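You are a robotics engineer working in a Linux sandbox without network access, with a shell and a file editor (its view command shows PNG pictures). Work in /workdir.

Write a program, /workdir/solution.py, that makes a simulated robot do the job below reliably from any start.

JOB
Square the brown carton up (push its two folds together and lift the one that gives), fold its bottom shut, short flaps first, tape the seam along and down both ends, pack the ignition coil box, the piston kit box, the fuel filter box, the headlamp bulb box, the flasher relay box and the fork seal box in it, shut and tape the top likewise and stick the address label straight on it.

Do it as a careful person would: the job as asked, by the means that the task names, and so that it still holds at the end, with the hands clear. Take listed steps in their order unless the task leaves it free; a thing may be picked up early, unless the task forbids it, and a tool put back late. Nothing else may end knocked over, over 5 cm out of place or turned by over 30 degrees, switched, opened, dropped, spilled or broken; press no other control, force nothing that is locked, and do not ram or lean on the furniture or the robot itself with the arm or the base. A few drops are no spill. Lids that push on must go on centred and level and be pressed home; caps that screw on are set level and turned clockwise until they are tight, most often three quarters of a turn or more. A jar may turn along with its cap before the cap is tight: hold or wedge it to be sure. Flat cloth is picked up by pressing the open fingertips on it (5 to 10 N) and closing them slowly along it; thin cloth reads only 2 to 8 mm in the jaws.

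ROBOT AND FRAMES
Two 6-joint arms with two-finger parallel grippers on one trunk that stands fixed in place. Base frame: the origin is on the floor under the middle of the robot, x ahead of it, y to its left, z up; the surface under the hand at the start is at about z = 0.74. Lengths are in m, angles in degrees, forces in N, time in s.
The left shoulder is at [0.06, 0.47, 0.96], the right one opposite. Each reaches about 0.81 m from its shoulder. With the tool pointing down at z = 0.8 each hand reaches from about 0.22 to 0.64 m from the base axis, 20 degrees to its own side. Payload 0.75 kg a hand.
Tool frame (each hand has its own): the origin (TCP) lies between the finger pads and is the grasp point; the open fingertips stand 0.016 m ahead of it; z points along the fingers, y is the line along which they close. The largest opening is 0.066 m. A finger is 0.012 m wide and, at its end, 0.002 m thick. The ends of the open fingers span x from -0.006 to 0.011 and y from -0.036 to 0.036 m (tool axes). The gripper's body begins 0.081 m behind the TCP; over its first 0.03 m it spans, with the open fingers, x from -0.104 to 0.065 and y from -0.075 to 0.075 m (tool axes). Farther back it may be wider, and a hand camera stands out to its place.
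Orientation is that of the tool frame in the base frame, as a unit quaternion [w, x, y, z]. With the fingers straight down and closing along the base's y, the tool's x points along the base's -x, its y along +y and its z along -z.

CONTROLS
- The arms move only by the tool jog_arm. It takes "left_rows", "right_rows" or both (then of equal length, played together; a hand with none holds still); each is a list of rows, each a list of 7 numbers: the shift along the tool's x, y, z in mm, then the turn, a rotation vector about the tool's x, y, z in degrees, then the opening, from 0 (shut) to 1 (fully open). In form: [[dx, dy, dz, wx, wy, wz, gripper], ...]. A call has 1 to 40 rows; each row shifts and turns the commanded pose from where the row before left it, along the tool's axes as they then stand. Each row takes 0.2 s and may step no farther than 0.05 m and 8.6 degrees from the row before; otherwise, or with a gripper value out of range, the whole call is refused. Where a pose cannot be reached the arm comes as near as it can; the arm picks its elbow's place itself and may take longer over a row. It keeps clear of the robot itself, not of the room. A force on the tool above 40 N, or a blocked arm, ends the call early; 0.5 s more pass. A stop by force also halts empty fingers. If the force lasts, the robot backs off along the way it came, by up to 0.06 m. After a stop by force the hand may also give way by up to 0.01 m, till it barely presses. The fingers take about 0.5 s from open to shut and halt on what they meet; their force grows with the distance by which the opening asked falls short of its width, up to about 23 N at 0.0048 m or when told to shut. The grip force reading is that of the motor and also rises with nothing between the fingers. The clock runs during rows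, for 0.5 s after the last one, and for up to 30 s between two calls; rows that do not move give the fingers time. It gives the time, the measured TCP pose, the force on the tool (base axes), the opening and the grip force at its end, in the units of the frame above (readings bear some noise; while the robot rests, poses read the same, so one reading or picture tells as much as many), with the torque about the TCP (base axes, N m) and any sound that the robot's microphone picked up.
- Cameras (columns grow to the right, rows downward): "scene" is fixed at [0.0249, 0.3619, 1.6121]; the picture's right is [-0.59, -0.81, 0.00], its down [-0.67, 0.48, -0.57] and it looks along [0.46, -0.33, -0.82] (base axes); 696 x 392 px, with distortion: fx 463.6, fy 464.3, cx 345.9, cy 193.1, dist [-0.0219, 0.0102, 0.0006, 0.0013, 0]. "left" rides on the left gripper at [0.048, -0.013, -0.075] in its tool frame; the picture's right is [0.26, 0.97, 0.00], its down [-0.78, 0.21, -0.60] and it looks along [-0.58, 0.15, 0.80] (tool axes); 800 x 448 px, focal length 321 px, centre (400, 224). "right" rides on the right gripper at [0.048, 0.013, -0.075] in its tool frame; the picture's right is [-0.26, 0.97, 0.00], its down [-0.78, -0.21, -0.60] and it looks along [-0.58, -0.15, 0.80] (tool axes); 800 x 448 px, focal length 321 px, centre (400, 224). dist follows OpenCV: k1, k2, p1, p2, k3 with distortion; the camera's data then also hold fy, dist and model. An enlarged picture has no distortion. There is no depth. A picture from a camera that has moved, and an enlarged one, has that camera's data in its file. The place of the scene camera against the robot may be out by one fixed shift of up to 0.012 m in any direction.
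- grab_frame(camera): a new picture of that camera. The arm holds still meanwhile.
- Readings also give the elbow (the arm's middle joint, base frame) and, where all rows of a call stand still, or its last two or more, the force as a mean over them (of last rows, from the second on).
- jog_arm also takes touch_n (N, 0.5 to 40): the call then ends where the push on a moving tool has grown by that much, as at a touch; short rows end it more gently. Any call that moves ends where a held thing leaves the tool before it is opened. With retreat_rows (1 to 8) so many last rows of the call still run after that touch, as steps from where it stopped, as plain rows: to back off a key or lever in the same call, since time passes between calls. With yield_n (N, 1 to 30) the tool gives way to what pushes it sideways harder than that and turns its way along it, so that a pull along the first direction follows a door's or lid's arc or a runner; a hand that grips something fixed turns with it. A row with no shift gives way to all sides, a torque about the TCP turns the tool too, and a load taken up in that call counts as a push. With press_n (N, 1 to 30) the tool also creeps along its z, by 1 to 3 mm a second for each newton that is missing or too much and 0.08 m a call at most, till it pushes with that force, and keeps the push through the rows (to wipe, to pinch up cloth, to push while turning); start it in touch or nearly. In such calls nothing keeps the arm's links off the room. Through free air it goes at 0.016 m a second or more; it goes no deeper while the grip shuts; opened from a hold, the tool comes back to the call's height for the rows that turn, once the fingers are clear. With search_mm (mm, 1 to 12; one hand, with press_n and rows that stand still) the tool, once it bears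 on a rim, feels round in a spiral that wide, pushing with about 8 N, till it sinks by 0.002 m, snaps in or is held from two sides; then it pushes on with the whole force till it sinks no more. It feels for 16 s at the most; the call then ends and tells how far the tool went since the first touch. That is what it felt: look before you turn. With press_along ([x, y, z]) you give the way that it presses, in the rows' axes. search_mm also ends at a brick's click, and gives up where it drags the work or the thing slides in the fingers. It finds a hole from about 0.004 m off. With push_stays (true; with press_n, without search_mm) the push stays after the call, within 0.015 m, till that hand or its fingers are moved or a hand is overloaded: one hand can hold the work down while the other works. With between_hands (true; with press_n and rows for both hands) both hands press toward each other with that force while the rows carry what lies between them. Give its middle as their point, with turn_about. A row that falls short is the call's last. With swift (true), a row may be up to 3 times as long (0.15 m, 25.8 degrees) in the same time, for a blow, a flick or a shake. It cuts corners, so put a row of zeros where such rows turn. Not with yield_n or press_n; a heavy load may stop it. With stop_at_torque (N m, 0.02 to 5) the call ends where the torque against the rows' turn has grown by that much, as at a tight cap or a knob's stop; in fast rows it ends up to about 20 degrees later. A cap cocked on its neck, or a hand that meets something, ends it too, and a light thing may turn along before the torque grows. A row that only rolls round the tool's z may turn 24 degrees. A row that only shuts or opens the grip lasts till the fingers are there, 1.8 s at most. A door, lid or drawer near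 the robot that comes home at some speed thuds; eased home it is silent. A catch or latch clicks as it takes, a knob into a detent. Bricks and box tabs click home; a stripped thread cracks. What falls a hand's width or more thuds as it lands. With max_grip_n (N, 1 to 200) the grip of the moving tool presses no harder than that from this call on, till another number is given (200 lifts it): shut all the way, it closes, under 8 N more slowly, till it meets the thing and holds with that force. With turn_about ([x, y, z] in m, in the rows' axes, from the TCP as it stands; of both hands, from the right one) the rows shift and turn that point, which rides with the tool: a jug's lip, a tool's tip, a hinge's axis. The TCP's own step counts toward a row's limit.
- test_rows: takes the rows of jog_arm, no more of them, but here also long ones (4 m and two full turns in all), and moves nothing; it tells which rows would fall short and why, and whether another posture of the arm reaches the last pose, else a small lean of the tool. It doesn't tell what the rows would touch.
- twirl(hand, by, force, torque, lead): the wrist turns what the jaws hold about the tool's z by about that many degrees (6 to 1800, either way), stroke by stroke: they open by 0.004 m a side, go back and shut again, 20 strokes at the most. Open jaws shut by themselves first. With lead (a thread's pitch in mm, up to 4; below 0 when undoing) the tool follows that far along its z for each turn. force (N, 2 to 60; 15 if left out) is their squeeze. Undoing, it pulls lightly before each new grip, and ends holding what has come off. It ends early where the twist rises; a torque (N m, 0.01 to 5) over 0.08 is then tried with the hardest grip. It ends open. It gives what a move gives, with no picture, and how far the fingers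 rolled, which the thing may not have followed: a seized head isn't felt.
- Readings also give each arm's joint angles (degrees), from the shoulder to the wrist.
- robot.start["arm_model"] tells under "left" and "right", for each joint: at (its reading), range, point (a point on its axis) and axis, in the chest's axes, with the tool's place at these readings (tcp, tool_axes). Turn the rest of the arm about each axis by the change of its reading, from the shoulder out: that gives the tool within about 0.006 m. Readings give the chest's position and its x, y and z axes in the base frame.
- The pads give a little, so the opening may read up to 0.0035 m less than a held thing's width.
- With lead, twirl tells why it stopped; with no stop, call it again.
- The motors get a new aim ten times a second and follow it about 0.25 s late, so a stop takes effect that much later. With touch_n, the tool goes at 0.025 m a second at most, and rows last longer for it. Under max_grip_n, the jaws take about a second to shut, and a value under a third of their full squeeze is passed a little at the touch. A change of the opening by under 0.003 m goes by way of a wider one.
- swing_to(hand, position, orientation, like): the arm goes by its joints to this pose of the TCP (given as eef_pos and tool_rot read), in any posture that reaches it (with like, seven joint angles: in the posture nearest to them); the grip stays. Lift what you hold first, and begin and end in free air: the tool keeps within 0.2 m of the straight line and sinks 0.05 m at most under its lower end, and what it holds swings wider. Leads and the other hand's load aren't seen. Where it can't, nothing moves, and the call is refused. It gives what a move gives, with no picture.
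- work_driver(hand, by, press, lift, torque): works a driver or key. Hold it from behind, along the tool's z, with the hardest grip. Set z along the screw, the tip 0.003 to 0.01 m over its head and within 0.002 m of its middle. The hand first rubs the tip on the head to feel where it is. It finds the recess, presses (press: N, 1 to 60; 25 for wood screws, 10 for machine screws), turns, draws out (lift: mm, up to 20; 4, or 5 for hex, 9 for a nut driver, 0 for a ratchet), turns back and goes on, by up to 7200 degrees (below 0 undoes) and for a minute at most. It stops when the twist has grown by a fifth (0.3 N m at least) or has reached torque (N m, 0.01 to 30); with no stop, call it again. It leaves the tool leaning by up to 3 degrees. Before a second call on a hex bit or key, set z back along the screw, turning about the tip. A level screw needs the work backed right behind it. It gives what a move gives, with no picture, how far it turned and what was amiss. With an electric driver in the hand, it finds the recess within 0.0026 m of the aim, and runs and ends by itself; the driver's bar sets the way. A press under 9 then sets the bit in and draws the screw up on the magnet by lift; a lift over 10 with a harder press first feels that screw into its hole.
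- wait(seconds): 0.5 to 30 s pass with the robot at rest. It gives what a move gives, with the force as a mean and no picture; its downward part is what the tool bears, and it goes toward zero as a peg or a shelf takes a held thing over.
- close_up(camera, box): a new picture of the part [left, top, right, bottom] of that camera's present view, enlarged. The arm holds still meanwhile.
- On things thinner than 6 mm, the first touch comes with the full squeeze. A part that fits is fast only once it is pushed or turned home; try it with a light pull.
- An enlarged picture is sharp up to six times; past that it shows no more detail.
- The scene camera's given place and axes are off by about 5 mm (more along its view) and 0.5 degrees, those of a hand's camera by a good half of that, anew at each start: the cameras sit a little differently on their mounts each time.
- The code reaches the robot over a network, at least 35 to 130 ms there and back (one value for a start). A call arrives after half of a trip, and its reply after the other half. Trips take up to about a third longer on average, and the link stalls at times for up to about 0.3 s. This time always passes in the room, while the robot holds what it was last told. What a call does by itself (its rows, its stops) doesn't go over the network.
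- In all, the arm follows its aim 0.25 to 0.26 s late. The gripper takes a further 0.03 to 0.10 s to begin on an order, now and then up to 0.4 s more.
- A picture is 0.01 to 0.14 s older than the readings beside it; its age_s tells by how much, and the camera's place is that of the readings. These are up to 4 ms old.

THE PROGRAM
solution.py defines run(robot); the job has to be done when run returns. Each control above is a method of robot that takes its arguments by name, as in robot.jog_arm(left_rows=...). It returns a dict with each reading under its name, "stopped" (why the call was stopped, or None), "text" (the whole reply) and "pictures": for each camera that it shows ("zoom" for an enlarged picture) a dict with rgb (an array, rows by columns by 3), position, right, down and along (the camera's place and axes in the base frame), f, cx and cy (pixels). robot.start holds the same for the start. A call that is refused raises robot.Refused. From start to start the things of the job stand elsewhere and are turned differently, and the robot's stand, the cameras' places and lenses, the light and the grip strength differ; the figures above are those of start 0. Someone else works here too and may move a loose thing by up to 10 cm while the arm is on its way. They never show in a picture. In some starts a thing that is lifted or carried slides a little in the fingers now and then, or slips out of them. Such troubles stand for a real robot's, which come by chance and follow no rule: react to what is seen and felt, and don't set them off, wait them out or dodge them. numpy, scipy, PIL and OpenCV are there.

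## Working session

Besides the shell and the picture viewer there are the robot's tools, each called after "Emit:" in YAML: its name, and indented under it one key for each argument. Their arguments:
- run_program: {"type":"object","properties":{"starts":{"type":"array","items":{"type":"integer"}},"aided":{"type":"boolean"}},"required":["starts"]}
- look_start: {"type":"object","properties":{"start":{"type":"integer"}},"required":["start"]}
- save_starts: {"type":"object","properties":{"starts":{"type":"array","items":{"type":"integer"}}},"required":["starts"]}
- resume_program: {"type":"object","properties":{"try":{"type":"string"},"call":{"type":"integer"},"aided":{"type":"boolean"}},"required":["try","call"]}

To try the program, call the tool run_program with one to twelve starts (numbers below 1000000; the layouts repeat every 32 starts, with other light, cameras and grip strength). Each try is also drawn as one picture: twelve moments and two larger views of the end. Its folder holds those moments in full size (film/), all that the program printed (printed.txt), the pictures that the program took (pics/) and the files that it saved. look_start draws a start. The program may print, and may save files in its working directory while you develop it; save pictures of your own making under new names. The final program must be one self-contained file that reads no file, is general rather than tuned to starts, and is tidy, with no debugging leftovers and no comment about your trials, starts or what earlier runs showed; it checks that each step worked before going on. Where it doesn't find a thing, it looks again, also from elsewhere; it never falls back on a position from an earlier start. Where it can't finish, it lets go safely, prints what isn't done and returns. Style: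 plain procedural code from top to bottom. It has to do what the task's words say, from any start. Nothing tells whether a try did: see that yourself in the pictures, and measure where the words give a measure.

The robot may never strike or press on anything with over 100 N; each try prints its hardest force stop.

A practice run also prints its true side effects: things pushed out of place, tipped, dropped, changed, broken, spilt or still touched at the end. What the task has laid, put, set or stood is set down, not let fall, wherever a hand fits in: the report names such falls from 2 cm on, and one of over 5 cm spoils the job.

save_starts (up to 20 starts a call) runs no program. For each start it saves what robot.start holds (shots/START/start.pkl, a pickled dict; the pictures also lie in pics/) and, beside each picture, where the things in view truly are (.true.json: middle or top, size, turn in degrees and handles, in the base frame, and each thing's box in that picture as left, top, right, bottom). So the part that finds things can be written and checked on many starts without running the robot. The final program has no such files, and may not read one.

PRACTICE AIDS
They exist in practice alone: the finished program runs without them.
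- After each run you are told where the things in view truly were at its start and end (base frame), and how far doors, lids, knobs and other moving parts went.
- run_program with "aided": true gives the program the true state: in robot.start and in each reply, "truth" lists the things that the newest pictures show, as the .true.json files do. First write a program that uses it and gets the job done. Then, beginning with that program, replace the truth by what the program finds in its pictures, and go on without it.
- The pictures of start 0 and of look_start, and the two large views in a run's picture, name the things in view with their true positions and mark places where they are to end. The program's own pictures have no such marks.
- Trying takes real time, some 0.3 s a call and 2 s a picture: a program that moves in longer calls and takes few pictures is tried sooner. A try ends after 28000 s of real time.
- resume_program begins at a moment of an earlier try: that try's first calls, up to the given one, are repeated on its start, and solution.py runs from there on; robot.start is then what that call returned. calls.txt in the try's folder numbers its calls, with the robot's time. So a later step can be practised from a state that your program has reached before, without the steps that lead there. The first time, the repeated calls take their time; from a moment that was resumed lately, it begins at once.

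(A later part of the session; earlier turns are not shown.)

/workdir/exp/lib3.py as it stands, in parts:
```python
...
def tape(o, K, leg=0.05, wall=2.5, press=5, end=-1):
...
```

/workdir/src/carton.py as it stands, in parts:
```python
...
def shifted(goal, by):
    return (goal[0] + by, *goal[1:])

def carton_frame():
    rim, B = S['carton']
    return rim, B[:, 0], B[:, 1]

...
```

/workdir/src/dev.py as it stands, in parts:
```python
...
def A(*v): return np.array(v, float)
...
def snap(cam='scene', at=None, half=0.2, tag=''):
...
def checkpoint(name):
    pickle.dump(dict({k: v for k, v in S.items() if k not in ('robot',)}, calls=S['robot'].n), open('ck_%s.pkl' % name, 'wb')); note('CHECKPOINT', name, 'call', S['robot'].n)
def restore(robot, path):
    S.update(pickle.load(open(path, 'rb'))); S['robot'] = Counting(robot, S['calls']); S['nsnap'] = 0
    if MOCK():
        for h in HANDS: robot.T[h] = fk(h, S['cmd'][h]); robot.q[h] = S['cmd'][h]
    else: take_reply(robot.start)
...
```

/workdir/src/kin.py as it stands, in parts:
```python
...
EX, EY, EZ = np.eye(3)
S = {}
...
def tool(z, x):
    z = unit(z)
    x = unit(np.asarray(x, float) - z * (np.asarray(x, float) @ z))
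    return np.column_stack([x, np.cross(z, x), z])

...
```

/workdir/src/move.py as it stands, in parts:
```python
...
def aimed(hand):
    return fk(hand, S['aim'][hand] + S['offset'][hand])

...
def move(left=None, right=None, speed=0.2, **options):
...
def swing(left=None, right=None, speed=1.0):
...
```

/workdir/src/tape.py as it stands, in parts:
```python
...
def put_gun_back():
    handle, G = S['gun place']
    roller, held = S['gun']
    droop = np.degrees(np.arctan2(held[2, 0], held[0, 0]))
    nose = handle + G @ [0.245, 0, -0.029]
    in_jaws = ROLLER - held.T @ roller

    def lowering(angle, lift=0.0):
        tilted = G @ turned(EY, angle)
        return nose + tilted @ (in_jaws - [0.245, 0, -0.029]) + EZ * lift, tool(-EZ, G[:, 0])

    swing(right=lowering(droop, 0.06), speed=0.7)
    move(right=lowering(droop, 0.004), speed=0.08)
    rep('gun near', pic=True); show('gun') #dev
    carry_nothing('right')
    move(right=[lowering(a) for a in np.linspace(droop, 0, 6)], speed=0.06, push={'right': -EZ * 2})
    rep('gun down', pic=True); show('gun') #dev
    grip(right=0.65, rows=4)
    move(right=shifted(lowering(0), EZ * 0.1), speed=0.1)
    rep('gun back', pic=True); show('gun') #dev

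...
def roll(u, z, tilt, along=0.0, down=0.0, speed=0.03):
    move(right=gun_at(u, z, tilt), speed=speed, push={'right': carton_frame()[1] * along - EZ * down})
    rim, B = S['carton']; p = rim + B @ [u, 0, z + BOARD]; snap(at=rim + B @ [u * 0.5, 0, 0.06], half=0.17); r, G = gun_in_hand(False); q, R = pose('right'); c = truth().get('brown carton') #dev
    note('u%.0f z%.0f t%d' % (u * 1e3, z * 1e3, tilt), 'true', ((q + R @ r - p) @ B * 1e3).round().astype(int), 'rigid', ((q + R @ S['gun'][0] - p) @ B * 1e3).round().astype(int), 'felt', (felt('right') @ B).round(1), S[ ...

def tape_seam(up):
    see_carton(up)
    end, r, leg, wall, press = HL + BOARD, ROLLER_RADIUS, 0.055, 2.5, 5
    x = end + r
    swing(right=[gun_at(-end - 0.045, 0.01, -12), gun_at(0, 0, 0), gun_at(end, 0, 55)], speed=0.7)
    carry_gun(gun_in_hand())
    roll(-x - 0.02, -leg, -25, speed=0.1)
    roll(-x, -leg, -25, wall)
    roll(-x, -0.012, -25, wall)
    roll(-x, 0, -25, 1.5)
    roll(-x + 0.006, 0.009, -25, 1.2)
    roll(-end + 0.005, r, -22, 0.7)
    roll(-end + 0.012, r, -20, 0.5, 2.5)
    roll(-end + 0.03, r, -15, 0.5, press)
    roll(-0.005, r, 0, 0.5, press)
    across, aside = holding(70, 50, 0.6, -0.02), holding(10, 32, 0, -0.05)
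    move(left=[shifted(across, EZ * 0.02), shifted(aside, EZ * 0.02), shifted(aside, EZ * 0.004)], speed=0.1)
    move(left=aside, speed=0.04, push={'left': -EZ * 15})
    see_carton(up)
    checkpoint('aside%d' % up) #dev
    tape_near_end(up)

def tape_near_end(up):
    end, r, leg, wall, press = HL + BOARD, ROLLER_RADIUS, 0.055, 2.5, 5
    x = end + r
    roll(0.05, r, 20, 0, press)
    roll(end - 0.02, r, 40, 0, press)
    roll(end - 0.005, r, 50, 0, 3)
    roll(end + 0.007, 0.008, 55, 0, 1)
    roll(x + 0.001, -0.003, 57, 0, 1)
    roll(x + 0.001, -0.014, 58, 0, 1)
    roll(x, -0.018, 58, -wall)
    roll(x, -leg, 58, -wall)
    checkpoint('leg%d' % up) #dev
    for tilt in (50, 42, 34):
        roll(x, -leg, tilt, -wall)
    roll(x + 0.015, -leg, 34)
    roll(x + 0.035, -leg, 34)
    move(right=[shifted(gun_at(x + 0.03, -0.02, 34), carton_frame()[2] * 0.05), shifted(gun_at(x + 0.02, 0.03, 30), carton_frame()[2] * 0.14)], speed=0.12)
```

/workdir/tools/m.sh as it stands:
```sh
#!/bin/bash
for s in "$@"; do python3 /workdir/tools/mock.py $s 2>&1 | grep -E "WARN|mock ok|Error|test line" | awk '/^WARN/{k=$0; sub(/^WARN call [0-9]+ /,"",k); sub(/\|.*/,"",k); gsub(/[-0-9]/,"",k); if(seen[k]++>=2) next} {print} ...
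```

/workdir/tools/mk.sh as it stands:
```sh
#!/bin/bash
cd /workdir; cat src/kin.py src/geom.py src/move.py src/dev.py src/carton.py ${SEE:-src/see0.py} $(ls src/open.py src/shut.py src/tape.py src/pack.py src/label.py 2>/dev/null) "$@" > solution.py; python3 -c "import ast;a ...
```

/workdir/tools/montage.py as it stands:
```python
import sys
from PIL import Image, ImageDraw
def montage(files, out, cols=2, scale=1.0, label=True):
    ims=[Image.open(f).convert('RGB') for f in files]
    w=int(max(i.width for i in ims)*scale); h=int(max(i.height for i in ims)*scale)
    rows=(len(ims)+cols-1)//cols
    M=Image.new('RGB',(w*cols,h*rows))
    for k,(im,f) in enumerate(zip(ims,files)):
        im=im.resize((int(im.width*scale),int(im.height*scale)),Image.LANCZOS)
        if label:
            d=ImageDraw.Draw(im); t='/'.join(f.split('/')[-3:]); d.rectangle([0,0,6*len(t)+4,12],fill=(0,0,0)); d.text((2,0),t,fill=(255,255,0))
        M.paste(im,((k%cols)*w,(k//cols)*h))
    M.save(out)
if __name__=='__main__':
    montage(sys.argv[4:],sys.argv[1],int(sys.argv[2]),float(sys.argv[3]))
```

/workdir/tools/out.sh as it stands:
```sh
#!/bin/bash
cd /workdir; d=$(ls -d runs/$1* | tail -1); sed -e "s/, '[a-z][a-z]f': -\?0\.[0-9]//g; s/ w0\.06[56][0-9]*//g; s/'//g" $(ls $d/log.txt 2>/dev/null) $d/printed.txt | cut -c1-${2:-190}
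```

View /workdir/view/a.png

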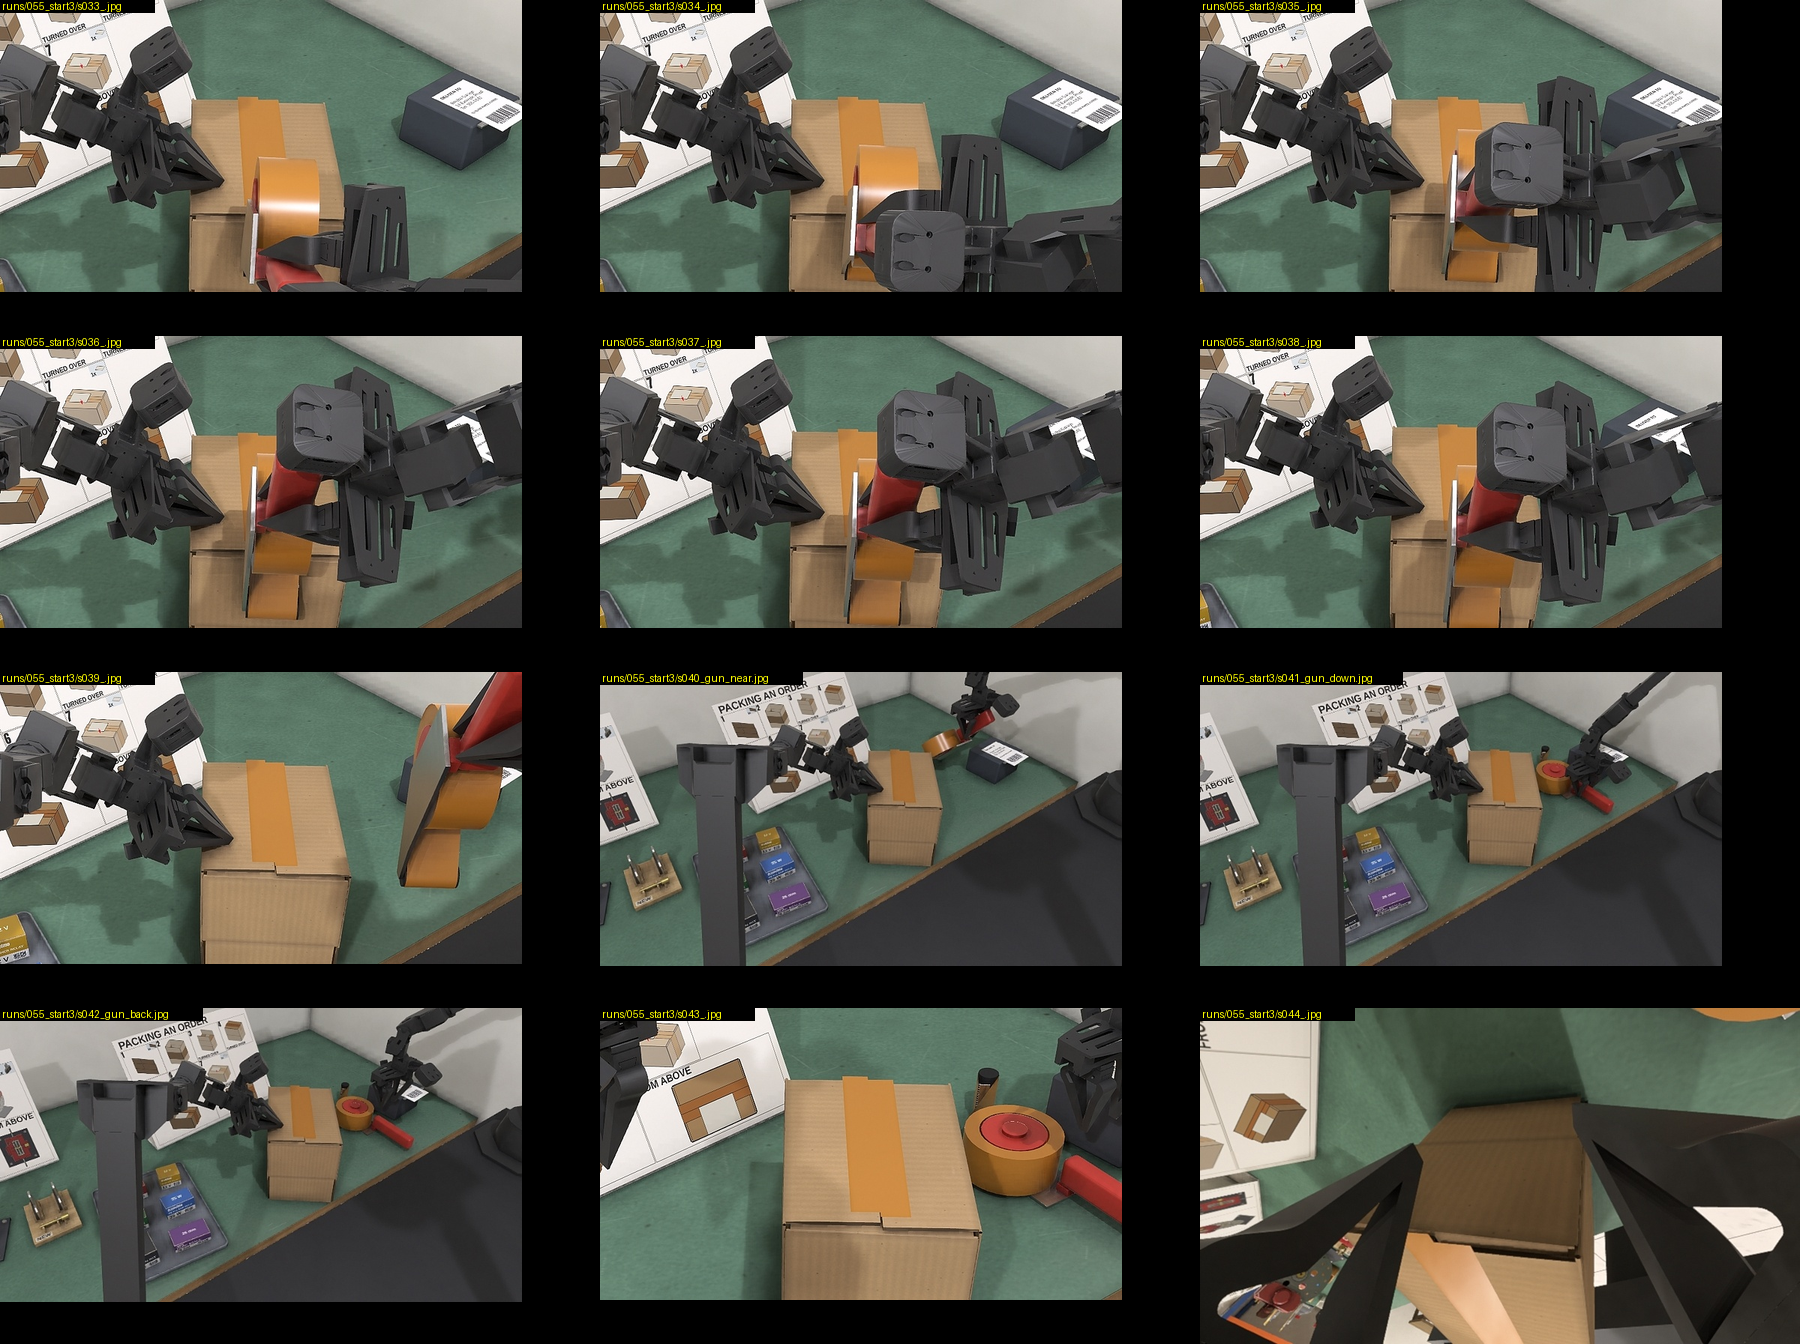

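```bash
cd /workdir && python3 - <<'E'
s=open('/workdir/src/tape.py').read()
s=s.replace("0.055, 2.5, 5","0.055, 6, 7")
s=s.replace("""    roll(-x, -leg, -25, wall)
    roll(-x, -0.012, -25, wall)
    roll(-x, 0, -25, 1.5)
    roll(-x + 0.006, 0.009, -25, 1.2)
    roll(-end + 0.005, r, -22, 0.7)
    roll(-end + 0.012, r, -20, 0.5, 2.5)
""","""    roll(-x, -leg, -25, 1)
    roll(-x, -leg, -25, wall)
    roll(-x, -0.012, -25, wall)
    roll(-x, -0.004, -25, wall)
    roll(-x + 0.004, 0.006, -25, 4, 2)
    roll(-end + 0.002, r, -22, 2.5, 4)
    roll(-end + 0.012, r, -20, 1, 6)
""")
s=s.replace("""    roll(end - 0.005, r, 50, 0, 3)
    roll(end + 0.007, 0.008, 55, 0, 1)
    roll(x + 0.001, -0.003, 57, 0, 1)
    roll(x + 0.001, -0.014, 58, 0, 1)
    roll(x, -0.018, 58, -wall)
""","""    roll(end - 0.005, r, 50, 0, press)
    roll(end + 0.007, 0.008, 55, 0, 3)
    roll(x + 0.001, -0.003, 57, 0, 2)
    roll(x + 0.001, -0.011, 58, 0, 1)
    roll(x, -0.013, 58, -wall)
""")
s=s.replace("for tilt in (50, 42, 34):","for tilt in (52, 46, 40):").replace(", 34)",", 40)")
s=s.replace("""    move(right=[lowering(a) for a in np.linspace(droop, 0, 6)], speed=0.06, push={'right': -EZ * 2})""","""    move(right=[lowering(a) for a in np.linspace(droop, 8, 6)], speed=0.06)
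    move(right=lowering(0, -0.004), speed=0.02, touch_n=6)""")
open('/workdir/src/tape.py','w').write(s)
E
cat > exp/e32.py <<'E'
def run(robot):
    restore(robot, '/workdir/runs/055_start3/ck_gun.pkl'); tape_seam(-1)
    snap(at=S['carton'][0], half=0.2); put_gun_back()
    rim, U, N = carton_frame()
    move(left=shifted(aimed('left'), EZ * 0.04)); swing(left=(A(0.35, 0.25, 1.05), tool(-EZ, -EX), 1)); snap(at=rim, half=0.15)
    swing(right=(rim - U * 0.16 + N * 0.05 + EZ * 0.0, tool(-EZ - N * 0.3, -U), 1)); snap('right')
    checkpoint('taped')
E
tools/mk.sh exp/e32.py; tools/m.sh 3 | grep -v 'table\|q5'; sed -n '112,114p' runs/055_start3/calls.txt
```

```text
mock ok, t=89
112 201.3 s jog_arm
113 201.4 s grab_frame
114 201.4 s grab_frame
```

Emit:
resume_program:
  try: "055_start3"
  call: 113
  aided: true

```text
start 3: the program ran to its end; ended at 293 s after 71 calls; force stops 0; side effects: none; picture: runs/056_start3/film.png
truly, at the start (base frame, m): brown carton middle [0.426, 0.034, 0.742], turned -91.0 degrees; ignition coil box middle [0.537, 0.35, 0.764], turned -94.0 degrees; brown carton inside top [0.382, 0.035, 0.818], turned -91.0 degrees; piston kit box middle [0.353, 0.382, 0.765], turned -92.0 degrees; fuel filter box middle [0.444, 0.37, 0.762], turned -99.0 degrees; headlamp bulb box middle [0.433, 0.26, 0.763], turned -93.0 degrees; flasher relay box middle [0.526, 0.241, 0.763], turned -100.0 degrees; fork seal box middle [0.342, 0.276, 0.756], turned -98.0 degrees; address label middle [0.415, -0.481, 0.815], turned -84.0 degrees; brown carton back bottom flap middle [0.334, -0.113, 0.751], turned to 0.0 degrees (shut 90.0, open 0.0); brown carton right bottom flap middle [0.337, -0.149, 0.744], turned to -0.0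 degrees (shut 90.0, open 0.0); brown carton front bottom flap middle [0.338, 0.036, 0.742], turned to 0.0 degrees (shut 90.0, open 0.0); brown carton left bottom flap middle [0.342, 0.071, 0.748], turned to 0.0 degrees (shut 90.0, open 0.0); brown carton back wall middle [0.423, -0.116, 0.751], turned to 178.0 degrees (shut 90.0, open 0.0); order tray middle [0.438, 0.315, 0.746], turned -96.0 degrees; new pad pin middle [0.537, 0.508, 0.766], turned 35.0 degrees
truly, at the end (base frame, m): brown carton middle [0.428, 0.006, 0.866], turned 144.0 degrees; ignition coil box middle [0.537, 0.35, 0.764], turned -94.0 degrees; brown carton inside top [0.384, -0.057, 0.911], turned 144.0 degrees; piston kit box middle [0.353, 0.382, 0.765], turned -92.0 degrees; fuel filter box middle [0.444, 0.37, 0.762], turned -99.0 degrees; headlamp bulb box middle [0.433, 0.26, 0.763], turned -93.0 degrees; flasher relay box middle [0.526, 0.241, 0.763], turned -100.0 degrees; fork seal box middle [0.342, 0.276, 0.756], turned -98.0 degrees; address label middle [0.415, -0.481, 0.815], turned -84.0 degrees; brown carton left wall middle [0.474, -0.121, 0.866], turned to 89.3 degrees (shut 90.0, open 0.0); brown carton left bottom flap middle [0.443, -0.099, 0.915], turned to 87.7 degrees (shut 90.0, open 0.0); brown carton left top flap middle [0.474, -0.121, 0.782], turned to 0.0 degrees (shut 90.0, open 0.0); brown carton back bottom flap middle [0.355, -0.093, 0.94], turned to 52.6 degrees (shut 90.0, open 0.0); brown carton back wall middle [0.338, -0.118, 0.866], turned to 90.7 degrees (shut 90.0, open 0.0); brown carton front bottom flap middle [0.411, -0.019, 0.94], turned to 53.0 degrees (shut 90.0, open 0.0); red tape gun middle [0.421, -0.329, 0.769], turned -2.0 degrees
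truly, parts that move: brown carton back bottom flap turns from 90 (shut) to 0 (open) degrees: 0 at the start, -9.7 to 90.3 on the way, 52.6 at the end; brown carton right bottom flap turns from 90 (shut) to 0 (open) degrees: -0 at the start, -0 to 123.2 on the way, 87.6 at the end; brown carton front bottom flap turns from 90 (shut) to 0 (open) degrees: 0 at the start, -1.5 to 90.4 on the way, 53 at the end; brown carton left bottom flap turns from 90 (shut) to 0 (open) degrees: 0 at the start, -0.2 to 133.6 on the way, 87.7 at the end; brown carton back wall turns from 90 (shut) to 0 (open) degrees: 178 at the start, 90.5 to 178 on the way, 90.7 at the end; brown carton right wall turns from 90 (shut) to 0 (open) degrees: 88.5 at the start, 82.8 to 89.5 on the way, 89.3 at the end; brown carton left wall turns from 90 (shut) to 0 (open) degrees: 88.5 at the start, 82.8 to 89.3 on the way, 89.3 at the end; brown carton left top flap turns from 90 (shut) to 0 (open) degrees: 0 at the start, 0 to 0 on the way, 0 at the end
```

```bash
cd /workdir && tools/out.sh 056 170; f=($(ls runs/056_start3/s0*)); n=${#f[@]}; python3 tools/montage.py view/a.png 3 0.75 ${f[@]:$((n-9)):4} ${f[@]:$((n-2)):2}
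```

```text
211 u-146 z-55 t-25 true [-1  0 -3] rigid [-1 -2 -3] felt [-0.1 -0.2 -0.7] hh[-12   0 -33] incl 43 pry -1 ([0.431, 0.005, 0.866], 145.0)
212 u-126 z-55 t-25 true [ 0  0 -4] rigid [ 0 -2 -4] felt [1.3 0.9 0.1] hh[-12  -1 -33] incl 43 pry -1 ([0.431, 0.005, 0.866], 145.0)
213 u-126 z-55 t-25 true [ 1 -3 -9] rigid [12 -3  0] felt [5.2 1.9 0.5] hh[-11   3 -33] incl 42 pry 3 ([0.431, 0.005, 0.866], 145.0)
213 SOUND heard: rip
215 u-126 z-12 t-25 true [ 0  0 -9] rigid [14 -4  1] felt [4.4 1.3 1.6] hh[-12   4 -32] incl 43 pry 4 ([0.431, 0.005, 0.866], 145.0)
215 SOUND heard: rip
216 u-126 z-4 t-25 true [ 0  0 -6] rigid [16 -5  5] felt [4.1 0.4 0.6] hh[-12   3 -32] incl 44 pry 4 ([0.43, 0.005, 0.866], 145.0)
217 u-122 z6 t-25 true [-2 -1 -6] rigid [13 -4  4] felt [ 1.9 -1.2 -2.4] hh[-13   3 -32] incl 43 pry 5 ([0.43, 0.005, 0.866], 145.0)
219 u-112 z12 t-22 true [-14   6 -21] rigid [  3  -1 -11] felt [ 1.5  1.2 -0.1] hh[-13   3 -32] incl 44 pry 5 ([0.431, 0.005, 0.866], 145.0)
220 u-102 z12 t-20 true [-23   7 -24] rigid [ -8   4 -16] felt [ 0.7  0.2 -0.1] hh[-12   3 -32] incl 43 pry 4 ([0.431, 0.005, 0.866], 145.0)
222 u-84 z12 t-15 true [-41  12 -26] rigid [-27  10 -19] felt [ 2.8  0.4 -0.3] hh[-11   4 -33] incl 43 pry 4 ([0.431, 0.005, 0.866], 145.0)
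222 SOUND heard: snap
227 u-5 z12 t0 true [ 9 36  0] rigid [ 6  0 -5] felt [-0.2  3.  -0.5] hh[-17  -2 -30] incl 52 pry -2 ([0.429, 0.005, 0.866], 145.0)
231 CHECKPOINT aside-1 call 139
236 u50 z12 t20 true [ 7 70  8] rigid [-3  2 -7] felt [ 0.9 -0.  -4. ] hh[-22  -1 -26] incl 62 pry -2 ([0.43, 0.009, 0.866], 144.0)
240 u94 z12 t40 true [21 78  6] rigid [ 5  3 -9] felt [ 0.6 -0.6 -3.7] hh[-24  -1 -26] incl 65 pry -2 ([0.43, 0.009, 0.866], 144.0)
243 u108 z12 t50 true [31 79 -5] rigid [ 13   1 -18] felt [-0.2  1.3 -0.9] hh[-24  -1 -25] incl 65 pry -1 ([0.43, 0.009, 0.866], 144.0)
244 u121 z8 t55 true [24 77  4] rigid [ 6 -1 -8] felt [-0.1  0.7 -0.7] hh[-25  -1 -26] incl 65 pry -1 ([0.43, 0.009, 0.866], 144.0)
246 u126 z-3 t57 true [24 74  4] rigid [ 3 -2 -4] felt [-0.1  0.6 -1.2] hh[-25  -2 -26] incl 65 pry -2 ([0.43, 0.009, 0.866], 144.0)
247 u126 z-11 t58 true [20 75  8] rigid [ 1 -4 -1] felt [ 0.1  0.2 -1.5] hh[-24  -1 -25] incl 65 pry -1 ([0.43, 0.009, 0.866], 144.0)
248 u126 z-13 t58 true [-4 73 18] rigid [-30  -8   9] felt [-0.9  1.2 -1.2] hh[-26  -1 -25] incl 67 pry -2 ([0.43, 0.009, 0.866], 144.0)
250 u126 z-55 t58 true [  4 100  55] rigid [-33  -9  32] felt [-2.2 -1.  -8.4] hh[-30   1 -20] incl 76 pry 0 ([0.425, 0.002, 0.866], 144.0)
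250 CHECKPOINT leg-1 call 155
251 u126 z-55 t52 true [  4 105  36] rigid [-39  -5  11] felt [-0.3  1.7 -0.4] hh[-31   0 -19] incl 77 pry -1 ([0.429, 0.006, 0.866], 144.0)
252 u126 z-55 t46 true [  5 106  35] rigid [-36  -6   9] felt [-1.2  1.  -0.8] hh[-30   0 -19] incl 78 pry -1 ([0.429, 0.007, 0.866], 144.0)
254 u126 z-55 t40 true [  7 105  37] rigid [-32  -7   9] felt [-2.3  2.4 -0.9] hh[-30  -1 -19] incl 78 pry -2 ([0.429, 0.007, 0.866], 144.0)
255 u140 z-55 t40 true [24 92 24] rigid [-2 -3  4] felt [-0.3 -0.2 -2.4] hh[-28  -1 -22] incl 71 pry -2 ([0.429, 0.007, 0.866], 144.0)
256 u160 z-55 t40 true [22 86 21] rigid [-1 -5  3] felt [-0.3  1.2 -1.1] hh[-27  -2 -23] incl 70 pry -2 ([0.429, 0.007, 0.866], 144.0)
272 gun near l e[4 2 0] F[0 0 -11] w0 r e[1 1 0] F[1 0 -2] w22 ([0.429, 0.007, 0.866], 144.0, 90) rb90 fb90 rw89 bb52 lb90
272    red tape gun {centre: [0.497, -0.328, 0.875], yaw: -3.0, tilt: 46, foot_top_z: [0.741, 1.01], handles: [[0.432, -0.342, 0.943]]}
278 stopped stopped in row 8 (right hand): the force on the tool changed by as much as was asked; the commanded pose now lies on the rows line, as far along as t
280 gun down l e[4 3 0] F[-1 0 -12] w0 r e[0 0 0] F[1 0 -1] w22 ([0.429, 0.007, 0.866], 144.0, 90) rb90 fb90 rw89 bb52 lb90
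280    red tape gun {centre: [0.421, -0.329, 0.769], yaw: -2.0, tilt: 0, foot_top_z: [0.74, 0.798], handles: [[0.327, -0.343, 0.769]]}
283 gun back l e[4 3 0] F[-1 0 -12] w0 r e[0 1 0] F[-1 -1 1] w43 ([0.429, 0.007, 0.866], 144.0, 90) rb90 fb90 rw89 bb52 lb90
283    red tape gun {centre: [0.421, -0.329, 0.769], yaw: -2.0, tilt: 0, foot_top_z: [0.74, 0.798], handles: [[0.327, -0.343, 0.769]]}
293 CHECKPOINT taped call 184
```

View /workdir/view/a.png

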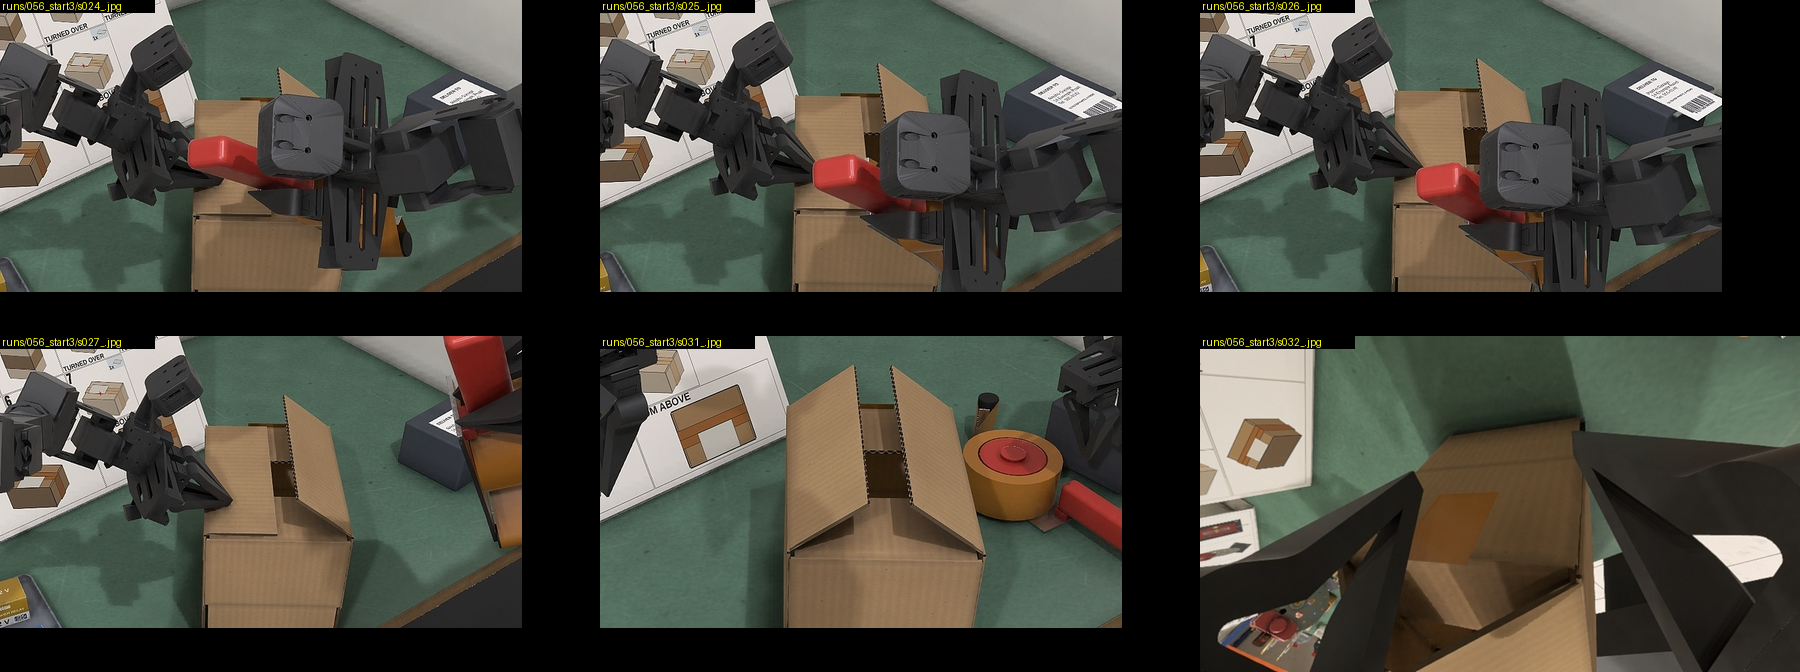

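```bash
cd /workdir && python3 - <<'E'
s=open('/workdir/src/tape.py').read()
s=s.replace("0.055, 6, 7","0.05, 5.5, 7")
a=s.index("    roll(-x, -0.012, -25, wall)"); b=s.index("    roll(-end + 0.03, r, -15")
s=s[:a]+"""    roll(-x, 0.0, -25, wall)
    roll(-x, 0.002, -25, 1.5)
    roll(-x + 0.006, 0.011, -25, 1.2)
    roll(-end + 0.005, r + 0.002, -22, 0.7)
    roll(-end + 0.006, r, -20, 0.7, 2)
    roll(-end + 0.007, r, -20, 1, press)
"""+s[b:]
a=s.index("    roll(end + 0.007, 0.008, 55"); b=s.index("    roll(x, -leg, 58")
s=s[:a]+"""    roll(end - 0.002, r, 52, 0, 2)
    roll(end + 0.008, 0.008, 55, 0, 1)
    roll(x + 0.001, -0.003, 57, 0, 1)
    roll(x + 0.001, -0.011, 58, 0, 1)
    roll(x, -0.012, 58, -wall)
"""+s[b:]
open('/workdir/src/tape.py','w').write(s)
E
tools/mk.sh exp/e32.py; tools/m.sh 3 | grep -v 'table\|q5'
```

```text
mock ok, t=91
```

Emit:
resume_program:
  try: "055_start3"
  call: 113
  aided: true

```text
start 3: the program ran to its end; ended at 296 s after 75 calls; force stops 0; side effects: none; picture: runs/057_start3/film.png
truly, at the start (base frame, m): brown carton middle [0.426, 0.034, 0.742], turned -91.0 degrees; ignition coil box middle [0.537, 0.35, 0.764], turned -94.0 degrees; brown carton inside top [0.382, 0.035, 0.818], turned -91.0 degrees; piston kit box middle [0.353, 0.382, 0.765], turned -92.0 degrees; fuel filter box middle [0.444, 0.37, 0.762], turned -99.0 degrees; headlamp bulb box middle [0.433, 0.26, 0.763], turned -93.0 degrees; flasher relay box middle [0.526, 0.241, 0.763], turned -100.0 degrees; fork seal box middle [0.342, 0.276, 0.756], turned -98.0 degrees; address label middle [0.415, -0.481, 0.815], turned -84.0 degrees; brown carton back bottom flap middle [0.334, -0.113, 0.751], turned to 0.0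 degrees (shut 90.0, open 0.0); brown carton right bottom flap middle [0.337, -0.149, 0.744], turned to -0.0 degrees (shut 90.0, open 0.0); brown carton front bottom flap middle [0.338, 0.036, 0.742], turned to 0.0 degrees (shut 90.0, open 0.0); brown carton left bottom flap middle [0.342, 0.071, 0.748], turned to 0.0 degrees (shut 90.0, open 0.0); brown carton back wall middle [0.423, -0.116, 0.751], turned to 178.0 degrees (shut 90.0, open 0.0); order tray middle [0.438, 0.315, 0.746], turned -96.0 degrees; new pad pin middle [0.537, 0.508, 0.766], turned 35.0 degrees
truly, at the end (base frame, m): brown carton middle [0.433, 0.008, 0.866], turned 144.0 degrees; ignition coil box middle [0.537, 0.35, 0.764], turned -94.0 degrees; brown carton inside top [0.388, -0.054, 0.911], turned 144.0 degrees; piston kit box middle [0.353, 0.382, 0.765], turned -92.0 degrees; fuel filter box middle [0.444, 0.37, 0.762], turned -99.0 degrees; headlamp bulb box middle [0.433, 0.26, 0.763], turned -93.0 degrees; flasher relay box middle [0.526, 0.241, 0.763], turned -100.0 degrees; fork seal box middle [0.342, 0.276, 0.756], turned -98.0 degrees; address label middle [0.415, -0.481, 0.815], turned -84.0 degrees; brown carton left wall middle [0.476, -0.118, 0.866], turned to 87.5 degrees (shut 90.0, open 0.0); brown carton left bottom flap middle [0.446, -0.094, 0.913], turned to 89.7 degrees (shut 90.0, open 0.0); brown carton left top flap middle [0.476, -0.118, 0.782], turned to 0.0 degrees (shut 90.0, open 0.0); brown carton back bottom flap middle [0.36, -0.082, 0.917], turned to 89.9 degrees (shut 90.0, open 0.0); brown carton back wall middle [0.338, -0.113, 0.866], turned to 92.5 degrees (shut 90.0, open 0.0); brown carton front bottom flap middle [0.411, -0.023, 0.917],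 turned to 89.9 degrees (shut 90.0, open 0.0); red tape gun middle [0.425, -0.328, 0.769], turned -1.0 degrees
truly, parts that move: brown carton back bottom flap turns from 90 (shut) to 0 (open) degrees: 0 at the start, 0 to 90.3 on the way, 89.9 at the end; brown carton right bottom flap turns from 90 (shut) to 0 (open) degrees: -0 at the start, -0 to 90 on the way, 89.7 at the end; brown carton front bottom flap turns from 90 (shut) to 0 (open) degrees: 0 at the start, 0 to 90.3 on the way, 89.9 at the end; brown carton left bottom flap turns from 90 (shut) to 0 (open) degrees: 0 at the start, 0 to 90 on the way, 89.7 at the end; brown carton back wall turns from 90 (shut) to 0 (open) degrees: 178 at the start, 92.5 to 178 on the way, 92.5 at the end; brown carton right wall turns from 90 (shut) to 0 (open) degrees: 87.4 at the start, 87.4 to 87.5 on the way, 87.5 at the end; brown carton right top flap turns from 90 (shut) to 0 (open) degrees: -0 at the start, -0 to -0 on the way, -0 at the end; brown carton front top flap turns from 90 (shut) to 0 (open) degrees: 0.8 at the start, 0.3 to 1.8 on the way, 1.7 at the end
```

```bash
cd /workdir && tools/out.sh 057 170 | cut -c1-140; f=($(ls runs/057_start3/s0*)); n=${#f[@]}; python3 tools/montage.py view/a.png 2 1 ${f[@]:$((n-2)):2}
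```

```text
211 u-146 z-50 t-25 true [ 0 -3 -2] rigid [ 0 -3 -1] felt [ 0.2  0.8 -0.6] hh[-11  -1 -33] incl 42 pry -1 ([0.431, 0.005, 0.866], 145.0)
213 u-126 z-50 t-25 true [ 1 -2 -3] rigid [ 1 -2 -4] felt [1.2 1.4 0.4] hh[-13  -1 -34] incl 42 pry -1 ([0.431, 0.005, 0.866], 145.0)
214 u-126 z-50 t-25 true [ 1 -2 -7] rigid [ 9 -3 -1] felt [5.1 1.6 0.1] hh[-12   2 -33] incl 42 pry 2 ([0.431, 0.005, 0.866], 145.0)
214 SOUND heard: rip, rip
216 u-126 z0 t-25 true [ 1 -1 -3] rigid [12 -4  5] felt [ 4.4  0.4 -0.3] hh[-12   3 -33] incl 43 pry 3 ([0.431, 0.005, 0.866], 145.0)
217 u-126 z2 t-25 true [ 4 -3  1] rigid [10 -5  6] felt [-0.1 -1.7 -2.2] hh[-12   1 -33] incl 43 pry 1 ([0.431, 0.005, 0.866], 145.0)
218 u-120 z11 t-25 true [ 3 -5 -1] rigid [ 8 -5  4] felt [-0.5 -3.1 -2.7] hh[-12   1 -33] incl 42 pry 1 ([0.431, 0.005, 0.866], 145.0)
219 u-108 z14 t-22 true [-6 -3 -5] rigid [-1 -3  0] felt [ 1.2 -0.2 -2. ] hh[-11   1 -33] incl 42 pry 1 ([0.431, 0.005, 0.866], 145.0)
219 SOUND heard: rip
220 u-108 z12 t-20 true [-8  1 -3] rigid [-3 -3  1] felt [ 1.4 -0.1 -3.8] hh[-12   0 -33] incl 43 pry 0 ([0.431, 0.005, 0.866], 145.0)
221 u-106 z12 t-20 true [-20   7 -19] rigid [-14   5 -13] felt [ 1.9  1.3 -1. ] hh[-11   1 -32] incl 42 pry 1 ([0.431, 0.005, 0.866], 145.0)
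223 u-84 z12 t-15 true [-41  11 -22] rigid [-35   9 -20] felt [ 3.6  0.1 -0.7] hh[-12   1 -33] incl 43 pry 1 ([0.431, 0.005, 0.866], 145.0)
223 SOUND heard: rip, snap
228 u-5 z12 t0 true [ 7 34 -1] rigid [ 6  0 -4] felt [-0.4  1.7 -2.2] hh[-15  -2 -29] incl 52 pry -2 ([0.429, 0.005, 0.866], 145.0)
232 CHECKPOINT aside-1 call 141
237 u50 z12 t20 true [ 5 44  0] rigid [ 0  1 -5] felt [ 0.7  0.5 -3.4] hh[-17  -2 -30] incl 54 pry -2 ([0.433, 0.008, 0.866], 144.0)
242 u94 z12 t40 true [ 7 47 -1] rigid [ 0  0 -6] felt [ 0.9 -0.1 -4.6] hh[-18  -2 -30] incl 55 pry -2 ([0.433, 0.008, 0.866], 144.0)
244 u108 z12 t50 true [ 17  49 -10] rigid [ 10   1 -14] felt [-0.5  2.3 -2.3] hh[-17   0 -30] incl 56 pry -1 ([0.433, 0.008, 0.866], 144.0)
245 u112 z12 t52 true [10 47  0] rigid [ 2 -1 -5] felt [ 0.2  0.7 -0.2] hh[-19  -2 -30] incl 56 pry -2 ([0.433, 0.008, 0.866], 144.0)
247 u122 z8 t55 true [ 8 45  1] rigid [ 0 -3 -2] felt [0.1 2.  0.1] hh[-18  -1 -30] incl 55 pry -1 ([0.433, 0.008, 0.866], 144.0)
248 u126 z-3 t57 true [ 8 44  1] rigid [-2 -4 -1] felt [ 0.2  1.7 -0.6] hh[-19  -1 -31] incl 56 pry -2 ([0.433, 0.008, 0.866], 144.0)
249 u126 z-11 t58 true [ 7 44  0] rigid [-1 -3 -2] felt [ 0.2  1.4 -0.7] hh[-18  -2 -31] incl 55 pry -2 ([0.433, 0.008, 0.866], 144.0)
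250 u126 z-12 t58 true [ 6 45 -6] rigid [-16  -8   3] felt [-3.   3.6  0.4] hh[-19  -5 -30] incl 58 pry -6 ([0.433, 0.008, 0.866], 144.0)
252 u126 z-50 t58 true [ 5 54 -3] rigid [-19  -4   6] felt [-2.7  2.7  0.6] hh[-19  -4 -29] incl 59 pry -7 ([0.433, 0.008, 0.866], 144.0)
252 CHECKPOINT leg-1 call 159
253 u126 z-50 t52 true [ 5 53 -4] rigid [-21  -6   4] felt [-3.   4.2  0.9] hh[-19  -5 -28] incl 59 pry -7 ([0.433, 0.008, 0.866], 144.0)
255 u126 z-50 t46 true [ 8 53 -3] rigid [-19  -6   3] felt [-3.5  3.3 -0. ] hh[-19  -5 -29] incl 59 pry -7 ([0.433, 0.008, 0.866], 144.0)
256 u126 z-50 t40 true [10 53  0] rigid [-18  -7   3] felt [-3.8  3.4 -0.1] hh[-19  -4 -28] incl 60 pry -7 ([0.433, 0.008, 0.866], 144.0)
257 u140 z-50 t40 true [27 58  1] rigid [-1 -4  4] felt [-0.3  0.2 -2.5] hh[-19  -4 -29] incl 60 pry -8 ([0.433, 0.008, 0.866], 144.0)
259 u160 z-50 t40 true [25 57  0] rigid [-3 -4  3] felt [-0.1  1.  -1.2] hh[-18  -4 -28] incl 60 pry -8 ([0.433, 0.008, 0.866], 144.0)
274 gun near l e[2 1 0] F[-2 2 -11] w0 r e[3 0 0] F[-1 0 1] w22 ([0.433, 0.008, 0.866], 144.0, 90) rb90 fb90 rw87 bb90 lb90
274    red tape gun {centre: [0.501, -0.33, 0.874], yaw: -6.0, tilt: 46, foot_top_z: [0.739, 1.01], handles: [[0.435, -0.341, 0.943]]}
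280 stopped stopped in row 8 (right hand): the force on the tool changed by as much as was asked; the commanded pose now lies on the rows li
282 gun down l e[2 1 0] F[-2 2 -11] w0 r e[0 0 0] F[0 0 1] w22 ([0.433, 0.008, 0.866], 144.0, 90) rb90 fb90 rw87 bb90 lb90
282    red tape gun {centre: [0.425, -0.328, 0.769], yaw: -1.0, tilt: 0, foot_top_z: [0.74, 0.798], handles: [[0.331, -0.344, 0.769]]}
285 gun back l e[2 1 0] F[-1 2 -11] w0 r e[0 1 -1] F[-1 -1 3] w43 ([0.433, 0.008, 0.866], 144.0, 90) rb90 fb90 rw87 bb89 lb90
285    red tape gun {centre: [0.425, -0.328, 0.769], yaw: -1.0, tilt: 0, foot_top_z: [0.74, 0.798], handles: [[0.331, -0.344, 0.769]]}
295 CHECKPOINT taped call 188
```

View /workdir/view/a.png

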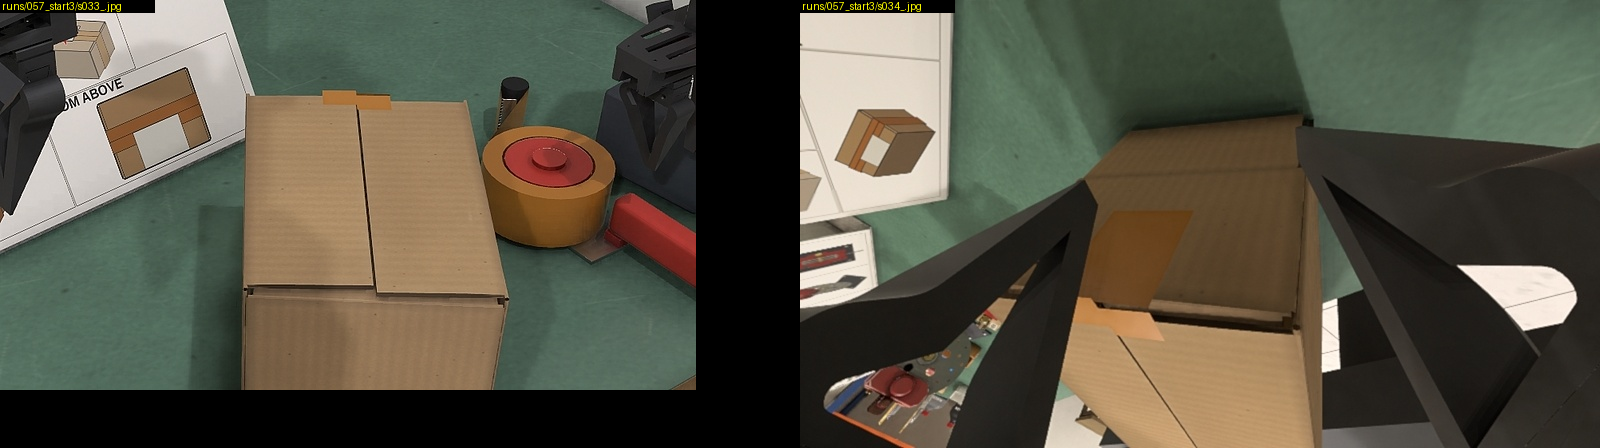

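```bash
cd /workdir && python3 - <<'E'
s=open('/workdir/src/tape.py').read()
a=s.index("    roll(-x + 0.006, 0.011, -25, 1.2)"); b=s.index("    roll(-0.005, r, 0")
s=s[:a]+"""    roll(-x + 0.006, 0.010, -25, 2)
    roll(-end + 0.005, r, -22, 2)
    roll(-end + 0.015, r, -20, 2, 2)
    roll(-end + 0.03, r, -15, 1.5, press)
"""+s[b:]
s=s.replace("roll(-0.005, r, 0, 0.5, press)","roll(-0.005, r, 0, 1, press)")
open('/workdir/src/tape.py','w').write(s)
E
tools/mk.sh exp/e32.py; tools/m.sh 3 | grep -v 'table\|q5'
```

```text
mock ok, t=90
```

Emit:
resume_program:
  try: "055_start3"
  call: 113
  aided: true

```text
start 3: the program crashed; ended at 260 s after 58 calls; force stops 1, the hardest at 40 N; side effects: post carton front bottom is still touched; post gun is still touched; picture: runs/058_start3/film.png
truly, at the start (base frame, m): brown carton middle [0.426, 0.034, 0.742], turned -91.0 degrees; ignition coil box middle [0.537, 0.35, 0.764], turned -94.0 degrees; brown carton inside top [0.382, 0.035, 0.818], turned -91.0 degrees; piston kit box middle [0.353, 0.382, 0.765], turned -92.0 degrees; fuel filter box middle [0.444, 0.37, 0.762], turned -99.0 degrees; headlamp bulb box middle [0.433, 0.26, 0.763], turned -93.0 degrees; flasher relay box middle [0.526, 0.241, 0.763], turned -100.0 degrees; fork seal box middle [0.342, 0.276, 0.756], turned -98.0 degrees; address label middle [0.415, -0.481, 0.815], turned -84.0 degrees; brown carton back bottom flap middle [0.334, -0.113, 0.751], turned to 0.0 degrees (shut 90.0, open 0.0); brown carton right bottom flap middle [0.337, -0.149, 0.744], turned to -0.0 degrees (shut 90.0, open 0.0); brown carton front bottom flap middle [0.338, 0.036, 0.742], turned to 0.0 degrees (shut 90.0, open 0.0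); brown carton left bottom flap middle [0.342, 0.071, 0.748], turned to 0.0 degrees (shut 90.0, open 0.0); brown carton back wall middle [0.423, -0.116, 0.751], turned to 178.0 degrees (shut 90.0, open 0.0); order tray middle [0.438, 0.315, 0.746], turned -96.0 degrees; new pad pin middle [0.537, 0.508, 0.766], turned 35.0 degrees
truly, at the end (base frame, m): brown carton middle [0.432, 0.008, 0.866], turned 143.0 degrees; ignition coil box middle [0.537, 0.35, 0.764], turned -94.0 degrees; brown carton inside top [0.386, -0.053, 0.911], turned 143.0 degrees; piston kit box middle [0.353, 0.382, 0.765], turned -92.0 degrees; fuel filter box middle [0.444, 0.37, 0.762], turned -99.0 degrees; headlamp bulb box middle [0.433, 0.26, 0.763], turned -93.0 degrees; flasher relay box middle [0.526, 0.241, 0.763], turned -100.0 degrees; fork seal box middle [0.342, 0.276, 0.756], turned -98.0 degrees; address label middle [0.415, -0.481, 0.815], turned -84.0 degrees; brown carton right bottom flap middle [0.323, -0.009, 0.913], turned to 90.0 degrees (shut 90.0, open 0.0); brown carton front bottom flap middle [0.409, -0.022, 0.917], turned to 90.3 degrees (shut 90.0, open 0.0); red tape gun middle [0.18, 0.034, 0.961], turned -45.0 degrees; brown carton right wall middle [0.293, 0.015, 0.866], turned to 87.5 degrees (shut 90.0, open 0.0); brown carton back bottom flap middle [0.358, -0.081, 0.917], turned to 90.1 degrees (shut 90.0, open 0.0); brown carton back wall middle [0.335, -0.111, 0.867], turned to 92.5 degrees (shut 90.0, open 0.0); brown carton front top flap middle [0.431, 0.007, 0.778], turned to 2.4 degrees (shut 90.0, open 0.0)
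truly, parts that move: brown carton back bottom flap turns from 90 (shut) to 0 (open) degrees: 0 at the start, 0 to 90.3 on the way, 90.1 at the end; brown carton right bottom flap turns from 90 (shut) to 0 (open) degrees: -0 at the start, -0 to 90 on the way, 90 at the end; brown carton front bottom flap turns from 90 (shut) to 0 (open) degrees: 0 at the start, 0 to 90.3 on the way, 90.3 at the end; brown carton left bottom flap turns from 90 (shut) to 0 (open) degrees: 0 at the start, 0 to 0 on the way, 0 at the end; brown carton back wall turns from 90 (shut) to 0 (open) degrees: 178 at the start, 92.5 to 178 on the way, 92.5 at the end; brown carton right wall turns from 90 (shut) to 0 (open) degrees: 87.4 at the start, 87.4 to 87.5 on the way, 87.5 at the end; brown carton right top flap turns from 90 (shut) to 0 (open) degrees: -0 at the start, -0 to -0 on the way, -0 at the end; brown carton front top flap turns from 90 (shut) to 0 (open) degrees: 0.8 at the start, 0.8 to 4 on the way, 2.4 at the end
Traceback (most recent call last):
  File "solution.py", line 644, in run
    snap(at=S['carton'][0], half=0.2); put_gun_back()
                                       ~~~~~~~~~~~~^^
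  File "solution.py", line 579, in put_gun_back
    swing(right=lowering(droop, 0.06), speed=0.7)
    ~~~~~^^^^^^^^^^^^^^^^^^^^^^^^^^^^^^^^^^^^^^^^
  File "solution.py", line 290, in swing
    path = [q - S['offset'][hand] for q in joint_steps(route(hand, start, end), 0.09 * speed)]
                                                       ~~~~~^^^^^^^^^^^^^^^^^^
  File "solution.py", line 277, in route
    raise ValueError('no free way for the %s hand' % hand)
ValueError: no free way for the right hand
```

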